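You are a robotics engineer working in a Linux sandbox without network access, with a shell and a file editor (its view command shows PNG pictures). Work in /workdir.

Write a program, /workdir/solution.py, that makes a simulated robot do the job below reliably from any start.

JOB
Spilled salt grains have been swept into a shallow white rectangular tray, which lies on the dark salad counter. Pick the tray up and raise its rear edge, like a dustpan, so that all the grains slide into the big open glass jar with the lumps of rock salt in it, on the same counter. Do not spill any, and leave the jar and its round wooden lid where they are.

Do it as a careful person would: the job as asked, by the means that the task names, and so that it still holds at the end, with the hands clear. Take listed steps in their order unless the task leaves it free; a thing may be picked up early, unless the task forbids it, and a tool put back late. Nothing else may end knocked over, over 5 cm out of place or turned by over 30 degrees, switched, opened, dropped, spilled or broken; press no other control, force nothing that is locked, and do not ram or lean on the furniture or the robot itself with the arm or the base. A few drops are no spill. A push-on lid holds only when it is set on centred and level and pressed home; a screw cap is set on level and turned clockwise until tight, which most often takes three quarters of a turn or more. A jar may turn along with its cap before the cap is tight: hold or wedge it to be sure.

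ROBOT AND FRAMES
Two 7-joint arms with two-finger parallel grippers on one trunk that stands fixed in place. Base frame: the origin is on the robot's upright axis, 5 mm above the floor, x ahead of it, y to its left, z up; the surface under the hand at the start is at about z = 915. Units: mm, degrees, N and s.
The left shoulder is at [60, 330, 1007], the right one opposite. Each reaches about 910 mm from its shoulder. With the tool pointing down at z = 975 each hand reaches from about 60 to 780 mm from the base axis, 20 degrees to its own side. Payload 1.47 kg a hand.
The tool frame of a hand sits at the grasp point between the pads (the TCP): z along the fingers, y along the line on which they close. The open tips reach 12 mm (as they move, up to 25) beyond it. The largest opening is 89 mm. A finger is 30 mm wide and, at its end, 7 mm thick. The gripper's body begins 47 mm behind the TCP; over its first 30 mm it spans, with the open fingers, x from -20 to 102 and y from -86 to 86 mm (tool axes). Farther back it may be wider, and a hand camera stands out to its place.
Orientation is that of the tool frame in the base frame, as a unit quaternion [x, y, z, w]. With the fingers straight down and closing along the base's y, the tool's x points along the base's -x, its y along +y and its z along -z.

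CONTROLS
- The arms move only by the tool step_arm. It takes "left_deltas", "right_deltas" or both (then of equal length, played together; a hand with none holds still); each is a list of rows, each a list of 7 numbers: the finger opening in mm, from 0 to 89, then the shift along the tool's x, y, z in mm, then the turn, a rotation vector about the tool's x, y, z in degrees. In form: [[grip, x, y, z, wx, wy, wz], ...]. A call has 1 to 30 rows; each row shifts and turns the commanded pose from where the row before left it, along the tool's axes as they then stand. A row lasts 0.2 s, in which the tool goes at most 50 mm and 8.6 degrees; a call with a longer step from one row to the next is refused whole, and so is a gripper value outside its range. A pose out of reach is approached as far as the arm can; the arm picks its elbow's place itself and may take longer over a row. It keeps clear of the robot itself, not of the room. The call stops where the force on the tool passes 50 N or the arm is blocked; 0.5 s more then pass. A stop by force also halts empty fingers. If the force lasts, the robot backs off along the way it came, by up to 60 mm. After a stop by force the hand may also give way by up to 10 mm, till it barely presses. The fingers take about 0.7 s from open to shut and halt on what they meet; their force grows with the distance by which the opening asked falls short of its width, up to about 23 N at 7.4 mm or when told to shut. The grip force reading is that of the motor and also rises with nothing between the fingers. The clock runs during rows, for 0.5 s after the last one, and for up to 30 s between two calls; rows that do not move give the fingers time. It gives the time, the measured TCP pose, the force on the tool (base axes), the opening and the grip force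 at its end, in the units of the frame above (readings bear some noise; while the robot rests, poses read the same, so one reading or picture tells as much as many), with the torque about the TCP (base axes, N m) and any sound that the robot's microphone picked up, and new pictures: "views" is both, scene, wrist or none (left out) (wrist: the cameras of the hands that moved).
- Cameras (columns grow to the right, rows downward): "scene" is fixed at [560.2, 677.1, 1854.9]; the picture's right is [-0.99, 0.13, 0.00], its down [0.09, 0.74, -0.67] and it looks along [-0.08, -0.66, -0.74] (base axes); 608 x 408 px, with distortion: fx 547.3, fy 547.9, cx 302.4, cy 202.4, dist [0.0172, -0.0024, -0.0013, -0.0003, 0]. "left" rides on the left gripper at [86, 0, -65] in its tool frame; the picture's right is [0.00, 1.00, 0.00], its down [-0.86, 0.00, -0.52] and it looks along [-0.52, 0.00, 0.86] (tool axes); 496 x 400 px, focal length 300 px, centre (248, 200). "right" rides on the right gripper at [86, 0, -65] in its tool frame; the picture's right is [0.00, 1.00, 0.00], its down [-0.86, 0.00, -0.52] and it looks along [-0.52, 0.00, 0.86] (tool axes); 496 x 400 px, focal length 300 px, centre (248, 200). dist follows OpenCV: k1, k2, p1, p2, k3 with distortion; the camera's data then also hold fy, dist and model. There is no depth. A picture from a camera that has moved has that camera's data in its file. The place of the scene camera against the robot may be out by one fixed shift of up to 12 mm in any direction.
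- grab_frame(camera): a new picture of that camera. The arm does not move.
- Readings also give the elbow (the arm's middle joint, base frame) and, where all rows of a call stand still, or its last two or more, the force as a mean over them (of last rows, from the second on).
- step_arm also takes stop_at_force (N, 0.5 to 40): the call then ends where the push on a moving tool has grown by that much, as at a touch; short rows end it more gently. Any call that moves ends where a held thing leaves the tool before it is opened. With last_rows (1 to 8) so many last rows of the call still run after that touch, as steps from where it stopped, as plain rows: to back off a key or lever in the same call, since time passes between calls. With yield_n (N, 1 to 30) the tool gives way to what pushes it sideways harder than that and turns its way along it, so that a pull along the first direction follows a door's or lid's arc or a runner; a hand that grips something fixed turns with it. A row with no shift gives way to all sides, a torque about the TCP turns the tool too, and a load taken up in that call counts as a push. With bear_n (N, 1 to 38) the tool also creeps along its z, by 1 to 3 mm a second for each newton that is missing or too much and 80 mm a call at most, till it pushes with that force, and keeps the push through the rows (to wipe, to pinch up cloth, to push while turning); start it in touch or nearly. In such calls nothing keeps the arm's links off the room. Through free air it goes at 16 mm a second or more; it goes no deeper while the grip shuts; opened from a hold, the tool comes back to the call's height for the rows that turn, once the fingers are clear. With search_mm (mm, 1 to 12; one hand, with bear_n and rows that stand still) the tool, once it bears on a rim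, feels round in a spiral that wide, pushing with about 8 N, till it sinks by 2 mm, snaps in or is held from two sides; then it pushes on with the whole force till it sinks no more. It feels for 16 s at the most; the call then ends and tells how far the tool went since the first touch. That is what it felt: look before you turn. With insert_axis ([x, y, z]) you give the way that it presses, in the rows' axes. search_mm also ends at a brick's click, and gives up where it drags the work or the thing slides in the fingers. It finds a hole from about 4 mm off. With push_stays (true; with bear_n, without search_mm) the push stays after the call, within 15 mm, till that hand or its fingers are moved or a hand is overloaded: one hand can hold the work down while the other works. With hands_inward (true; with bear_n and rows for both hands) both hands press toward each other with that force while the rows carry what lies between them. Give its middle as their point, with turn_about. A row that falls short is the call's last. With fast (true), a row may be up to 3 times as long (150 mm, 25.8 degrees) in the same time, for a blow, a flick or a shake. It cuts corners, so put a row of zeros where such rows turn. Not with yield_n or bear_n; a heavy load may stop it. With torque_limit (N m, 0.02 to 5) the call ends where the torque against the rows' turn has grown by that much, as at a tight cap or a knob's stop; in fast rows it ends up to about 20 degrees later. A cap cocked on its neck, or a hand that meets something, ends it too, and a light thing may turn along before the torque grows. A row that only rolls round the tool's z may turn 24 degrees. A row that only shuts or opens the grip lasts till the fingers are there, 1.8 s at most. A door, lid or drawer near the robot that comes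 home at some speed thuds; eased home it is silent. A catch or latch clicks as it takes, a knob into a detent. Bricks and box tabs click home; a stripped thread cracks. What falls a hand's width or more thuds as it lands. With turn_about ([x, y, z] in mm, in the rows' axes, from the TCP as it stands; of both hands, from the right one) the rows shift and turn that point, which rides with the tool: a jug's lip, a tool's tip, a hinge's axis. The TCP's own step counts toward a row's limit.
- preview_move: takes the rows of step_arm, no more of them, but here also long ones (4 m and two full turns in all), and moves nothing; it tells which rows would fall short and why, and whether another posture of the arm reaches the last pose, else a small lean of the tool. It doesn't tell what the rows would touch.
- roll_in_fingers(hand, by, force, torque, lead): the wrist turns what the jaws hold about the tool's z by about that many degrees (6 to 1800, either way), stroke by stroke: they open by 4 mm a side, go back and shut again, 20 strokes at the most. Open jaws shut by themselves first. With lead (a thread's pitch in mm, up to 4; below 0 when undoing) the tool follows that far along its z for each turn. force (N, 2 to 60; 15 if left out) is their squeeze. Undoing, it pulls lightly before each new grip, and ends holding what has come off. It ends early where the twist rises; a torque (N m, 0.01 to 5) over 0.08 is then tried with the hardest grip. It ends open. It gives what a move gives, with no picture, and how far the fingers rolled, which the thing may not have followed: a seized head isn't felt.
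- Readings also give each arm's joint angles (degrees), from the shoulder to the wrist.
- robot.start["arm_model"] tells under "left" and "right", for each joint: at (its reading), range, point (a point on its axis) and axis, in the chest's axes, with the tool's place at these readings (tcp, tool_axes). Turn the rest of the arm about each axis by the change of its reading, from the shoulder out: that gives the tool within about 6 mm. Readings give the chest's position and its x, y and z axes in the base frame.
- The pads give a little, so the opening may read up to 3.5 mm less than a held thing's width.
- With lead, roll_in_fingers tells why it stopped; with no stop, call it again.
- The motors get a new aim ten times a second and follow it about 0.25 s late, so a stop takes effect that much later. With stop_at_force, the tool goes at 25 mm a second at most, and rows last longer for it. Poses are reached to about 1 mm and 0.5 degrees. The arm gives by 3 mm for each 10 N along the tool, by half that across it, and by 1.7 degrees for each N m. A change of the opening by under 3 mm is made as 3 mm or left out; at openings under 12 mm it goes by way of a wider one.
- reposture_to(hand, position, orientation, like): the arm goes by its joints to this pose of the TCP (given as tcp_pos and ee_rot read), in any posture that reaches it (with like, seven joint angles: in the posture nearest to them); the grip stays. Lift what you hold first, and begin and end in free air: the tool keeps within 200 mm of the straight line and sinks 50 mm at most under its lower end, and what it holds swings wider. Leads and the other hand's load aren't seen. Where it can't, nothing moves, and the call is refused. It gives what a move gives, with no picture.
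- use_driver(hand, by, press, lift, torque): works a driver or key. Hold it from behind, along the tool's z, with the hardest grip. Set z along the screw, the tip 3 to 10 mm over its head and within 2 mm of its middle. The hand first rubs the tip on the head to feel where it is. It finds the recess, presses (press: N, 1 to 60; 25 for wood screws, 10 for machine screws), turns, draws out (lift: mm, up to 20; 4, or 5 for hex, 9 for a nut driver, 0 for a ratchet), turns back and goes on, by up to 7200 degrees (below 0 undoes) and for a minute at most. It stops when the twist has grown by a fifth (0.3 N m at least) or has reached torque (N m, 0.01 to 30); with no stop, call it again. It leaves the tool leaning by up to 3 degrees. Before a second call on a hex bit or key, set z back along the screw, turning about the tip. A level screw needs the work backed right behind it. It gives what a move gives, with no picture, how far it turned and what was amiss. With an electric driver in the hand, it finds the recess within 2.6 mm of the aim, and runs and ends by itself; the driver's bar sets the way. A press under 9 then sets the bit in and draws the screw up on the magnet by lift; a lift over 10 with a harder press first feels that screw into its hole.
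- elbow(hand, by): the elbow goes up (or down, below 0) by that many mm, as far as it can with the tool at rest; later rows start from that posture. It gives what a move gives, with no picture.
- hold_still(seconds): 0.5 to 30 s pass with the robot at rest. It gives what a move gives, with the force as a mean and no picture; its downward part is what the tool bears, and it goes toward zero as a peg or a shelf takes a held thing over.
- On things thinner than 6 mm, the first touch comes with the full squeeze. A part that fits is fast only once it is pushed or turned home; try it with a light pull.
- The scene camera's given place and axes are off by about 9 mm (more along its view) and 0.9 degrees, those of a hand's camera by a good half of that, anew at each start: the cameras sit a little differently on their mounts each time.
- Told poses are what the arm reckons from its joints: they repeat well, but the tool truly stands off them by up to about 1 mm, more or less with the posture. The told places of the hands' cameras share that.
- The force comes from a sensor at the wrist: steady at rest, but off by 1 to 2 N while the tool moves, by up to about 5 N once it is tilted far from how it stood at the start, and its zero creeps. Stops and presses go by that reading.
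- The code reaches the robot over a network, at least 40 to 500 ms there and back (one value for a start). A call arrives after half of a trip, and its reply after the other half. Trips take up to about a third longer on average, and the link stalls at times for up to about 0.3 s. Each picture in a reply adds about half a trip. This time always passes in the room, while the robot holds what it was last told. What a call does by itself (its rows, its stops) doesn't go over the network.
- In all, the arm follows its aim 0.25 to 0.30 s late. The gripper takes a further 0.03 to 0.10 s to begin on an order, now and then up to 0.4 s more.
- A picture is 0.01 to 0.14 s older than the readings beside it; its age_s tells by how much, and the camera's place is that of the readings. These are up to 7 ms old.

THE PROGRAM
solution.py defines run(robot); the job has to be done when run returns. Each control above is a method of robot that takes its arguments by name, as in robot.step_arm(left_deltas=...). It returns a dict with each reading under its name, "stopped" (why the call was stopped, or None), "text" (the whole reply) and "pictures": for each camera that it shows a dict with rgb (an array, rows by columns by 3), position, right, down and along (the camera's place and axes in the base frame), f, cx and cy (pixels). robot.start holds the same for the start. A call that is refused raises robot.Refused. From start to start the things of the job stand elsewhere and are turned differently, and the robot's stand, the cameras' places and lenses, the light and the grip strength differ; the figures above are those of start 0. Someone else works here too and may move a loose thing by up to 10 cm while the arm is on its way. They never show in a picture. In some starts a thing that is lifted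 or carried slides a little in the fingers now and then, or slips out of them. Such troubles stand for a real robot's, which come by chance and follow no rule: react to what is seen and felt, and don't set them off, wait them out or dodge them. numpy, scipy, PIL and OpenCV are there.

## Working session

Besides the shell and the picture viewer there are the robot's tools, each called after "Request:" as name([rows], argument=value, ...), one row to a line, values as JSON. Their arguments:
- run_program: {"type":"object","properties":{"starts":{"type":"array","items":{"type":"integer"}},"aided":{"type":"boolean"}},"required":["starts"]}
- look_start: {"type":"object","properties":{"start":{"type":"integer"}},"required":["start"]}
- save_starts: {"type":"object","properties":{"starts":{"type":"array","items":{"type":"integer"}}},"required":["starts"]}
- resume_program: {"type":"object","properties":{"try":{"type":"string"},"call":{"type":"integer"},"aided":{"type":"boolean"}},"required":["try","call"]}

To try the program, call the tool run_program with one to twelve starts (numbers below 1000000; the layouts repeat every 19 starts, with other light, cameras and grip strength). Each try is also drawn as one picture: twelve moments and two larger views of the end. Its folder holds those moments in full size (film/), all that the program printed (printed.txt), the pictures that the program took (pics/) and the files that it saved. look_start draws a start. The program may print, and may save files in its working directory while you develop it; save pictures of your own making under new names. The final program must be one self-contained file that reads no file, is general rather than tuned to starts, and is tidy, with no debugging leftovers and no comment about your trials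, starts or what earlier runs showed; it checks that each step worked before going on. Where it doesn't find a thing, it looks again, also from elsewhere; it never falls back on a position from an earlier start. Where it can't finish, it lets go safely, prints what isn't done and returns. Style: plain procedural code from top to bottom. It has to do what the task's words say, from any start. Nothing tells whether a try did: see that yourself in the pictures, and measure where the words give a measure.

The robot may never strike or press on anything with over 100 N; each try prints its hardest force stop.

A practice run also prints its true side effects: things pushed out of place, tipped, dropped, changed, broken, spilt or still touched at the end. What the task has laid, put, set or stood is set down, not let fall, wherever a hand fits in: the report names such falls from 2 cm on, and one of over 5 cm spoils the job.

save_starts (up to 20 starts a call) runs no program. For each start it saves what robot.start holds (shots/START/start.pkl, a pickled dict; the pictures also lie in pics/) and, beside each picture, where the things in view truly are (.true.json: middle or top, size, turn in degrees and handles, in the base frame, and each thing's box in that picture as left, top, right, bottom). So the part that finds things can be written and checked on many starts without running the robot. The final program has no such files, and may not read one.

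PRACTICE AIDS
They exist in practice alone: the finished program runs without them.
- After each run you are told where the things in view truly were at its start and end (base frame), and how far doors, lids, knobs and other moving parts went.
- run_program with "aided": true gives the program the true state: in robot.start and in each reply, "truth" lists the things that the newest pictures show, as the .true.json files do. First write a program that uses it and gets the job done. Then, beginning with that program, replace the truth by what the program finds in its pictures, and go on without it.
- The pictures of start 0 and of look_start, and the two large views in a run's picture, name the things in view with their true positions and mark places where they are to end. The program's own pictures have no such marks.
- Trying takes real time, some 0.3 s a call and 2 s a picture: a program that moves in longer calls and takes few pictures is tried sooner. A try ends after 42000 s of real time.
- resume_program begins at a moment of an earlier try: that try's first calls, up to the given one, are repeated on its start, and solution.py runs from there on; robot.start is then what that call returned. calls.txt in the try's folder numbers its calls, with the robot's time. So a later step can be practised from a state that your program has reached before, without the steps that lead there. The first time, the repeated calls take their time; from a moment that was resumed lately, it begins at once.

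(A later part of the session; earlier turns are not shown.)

View /workdir/dev/v.png

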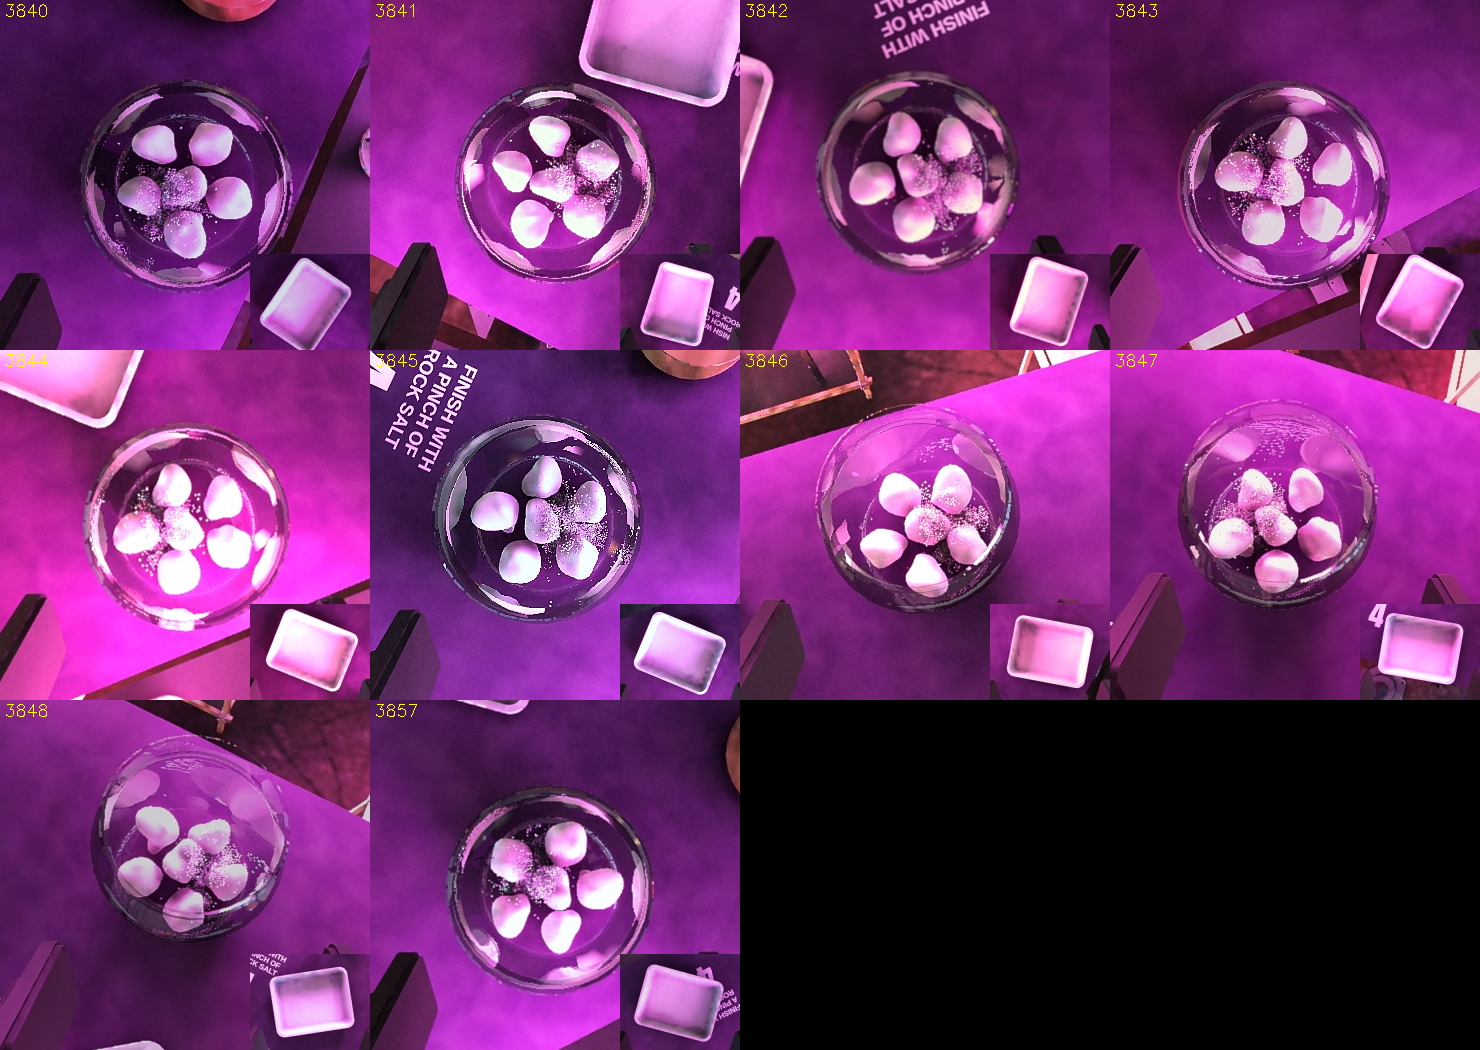

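```bash
cd /workdir && cmp solution.py runs/064_start3840/solution.py && cmp solution.py runs/055_start3838/solution.py && echo identical; for n in 3840 3842; do sed -n 30,42p runs/064_start$n/calls.txt | awk '{printf "%s:%s:%s ", $1,$2,$4}'; echo; done; python3 - <<'E'
import cv2, glob, numpy as np
rows=[]
for n in (3840,3842):
    d=f'runs/064_start{n}/pics/'
    a=cv2.imread(sorted(glob.glob(d+'*.png'))[-1]); s=cv2.imread(sorted(glob.glob(d+'*scene.png'))[-1])[8:]
    rows.append(np.hstack([a,s]))
cv2.imwrite('dev/v.png',cv2.resize(np.vstack(rows),None,fx=1.45,fy=1.45,interpolation=cv2.INTER_CUBIC))
E
```

```text
identical
30:51.3:step_arm 31:52.2:step_arm 32:53.5:step_arm 33:55.3:step_arm 34:57.5:step_arm 35:59.0:step_arm 36:60.0:reposture_to 37:61.6:reposture_to 38:61.8:grab_frame 39:64.4:reposture_to 40:64.5:grab_frame 41:64.7:grab_frame 42:64.9:grab_frame 
30:64.7:step_arm 31:65.8:step_arm 32:67.4:step_arm 33:69.4:step_arm 34:71.7:step_arm 35:73.5:step_arm 36:74.8:reposture_to 37:77.6:reposture_to 38:78.0:grab_frame 39:80.8:reposture_to 40:81.2:grab_frame 41:81.8:grab_frame 42:82.4:grab_frame 
```

View /workdir/dev/v.png

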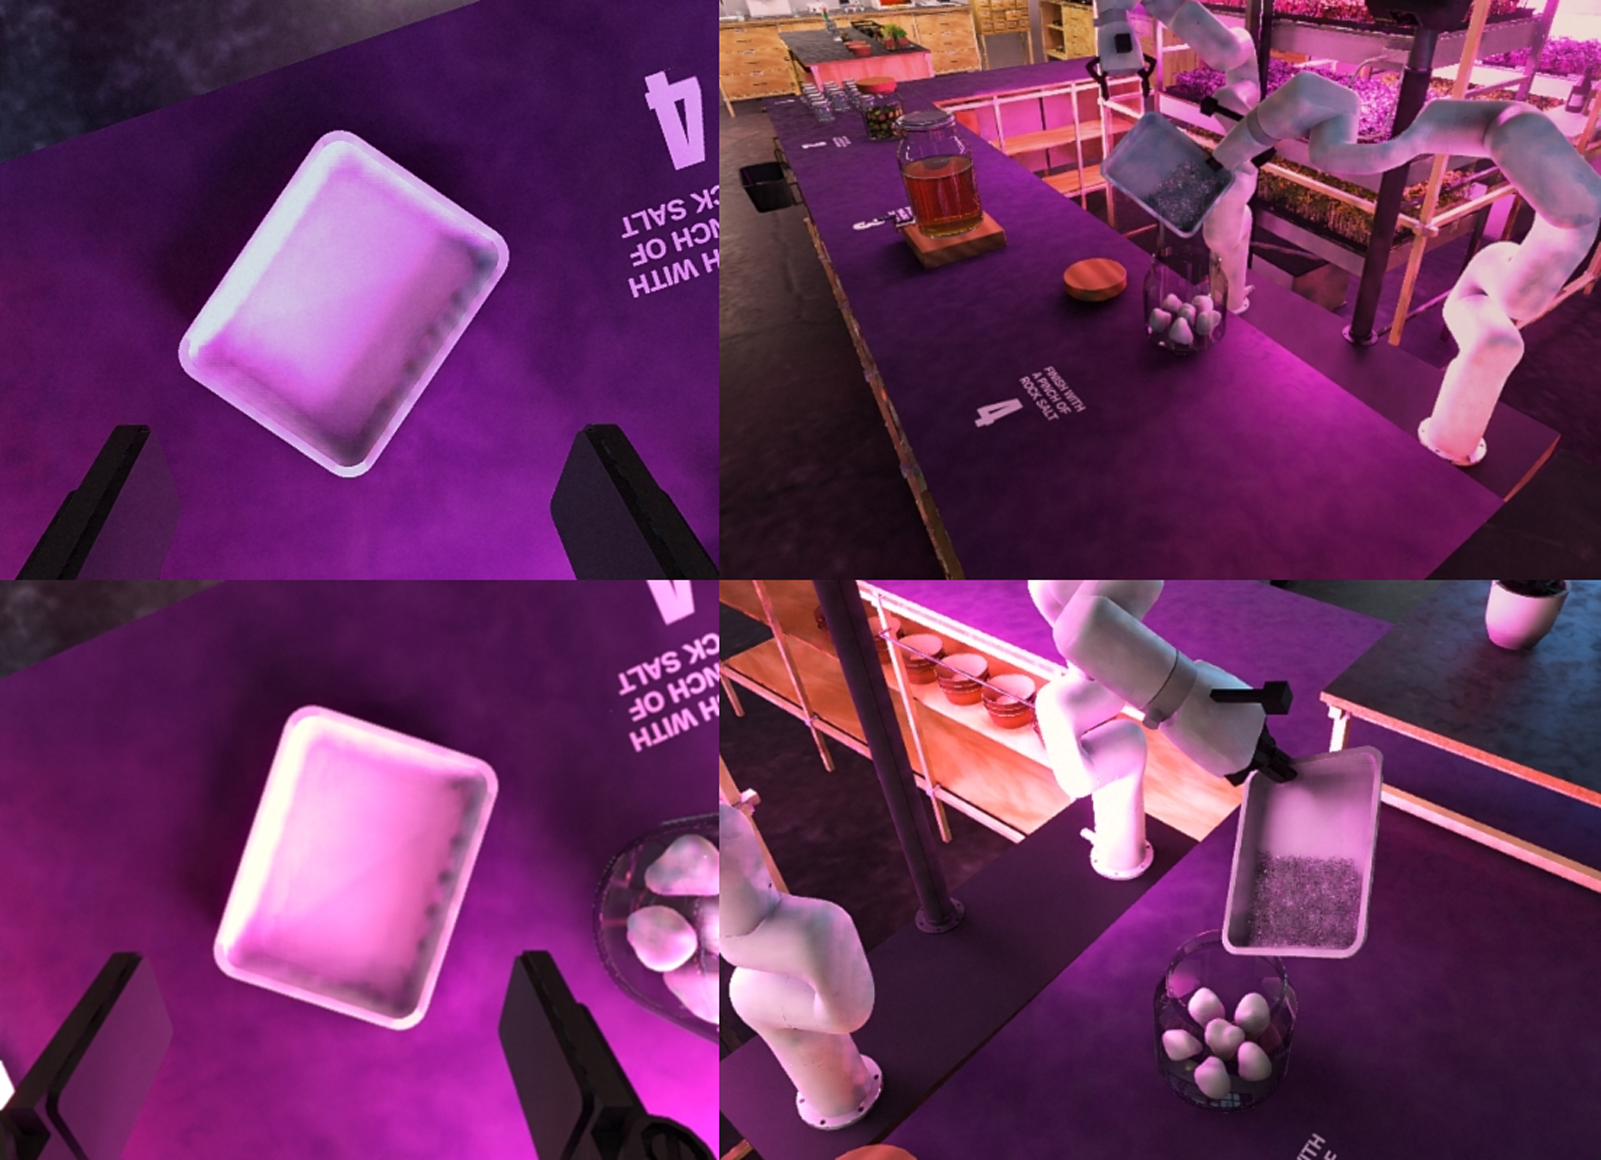

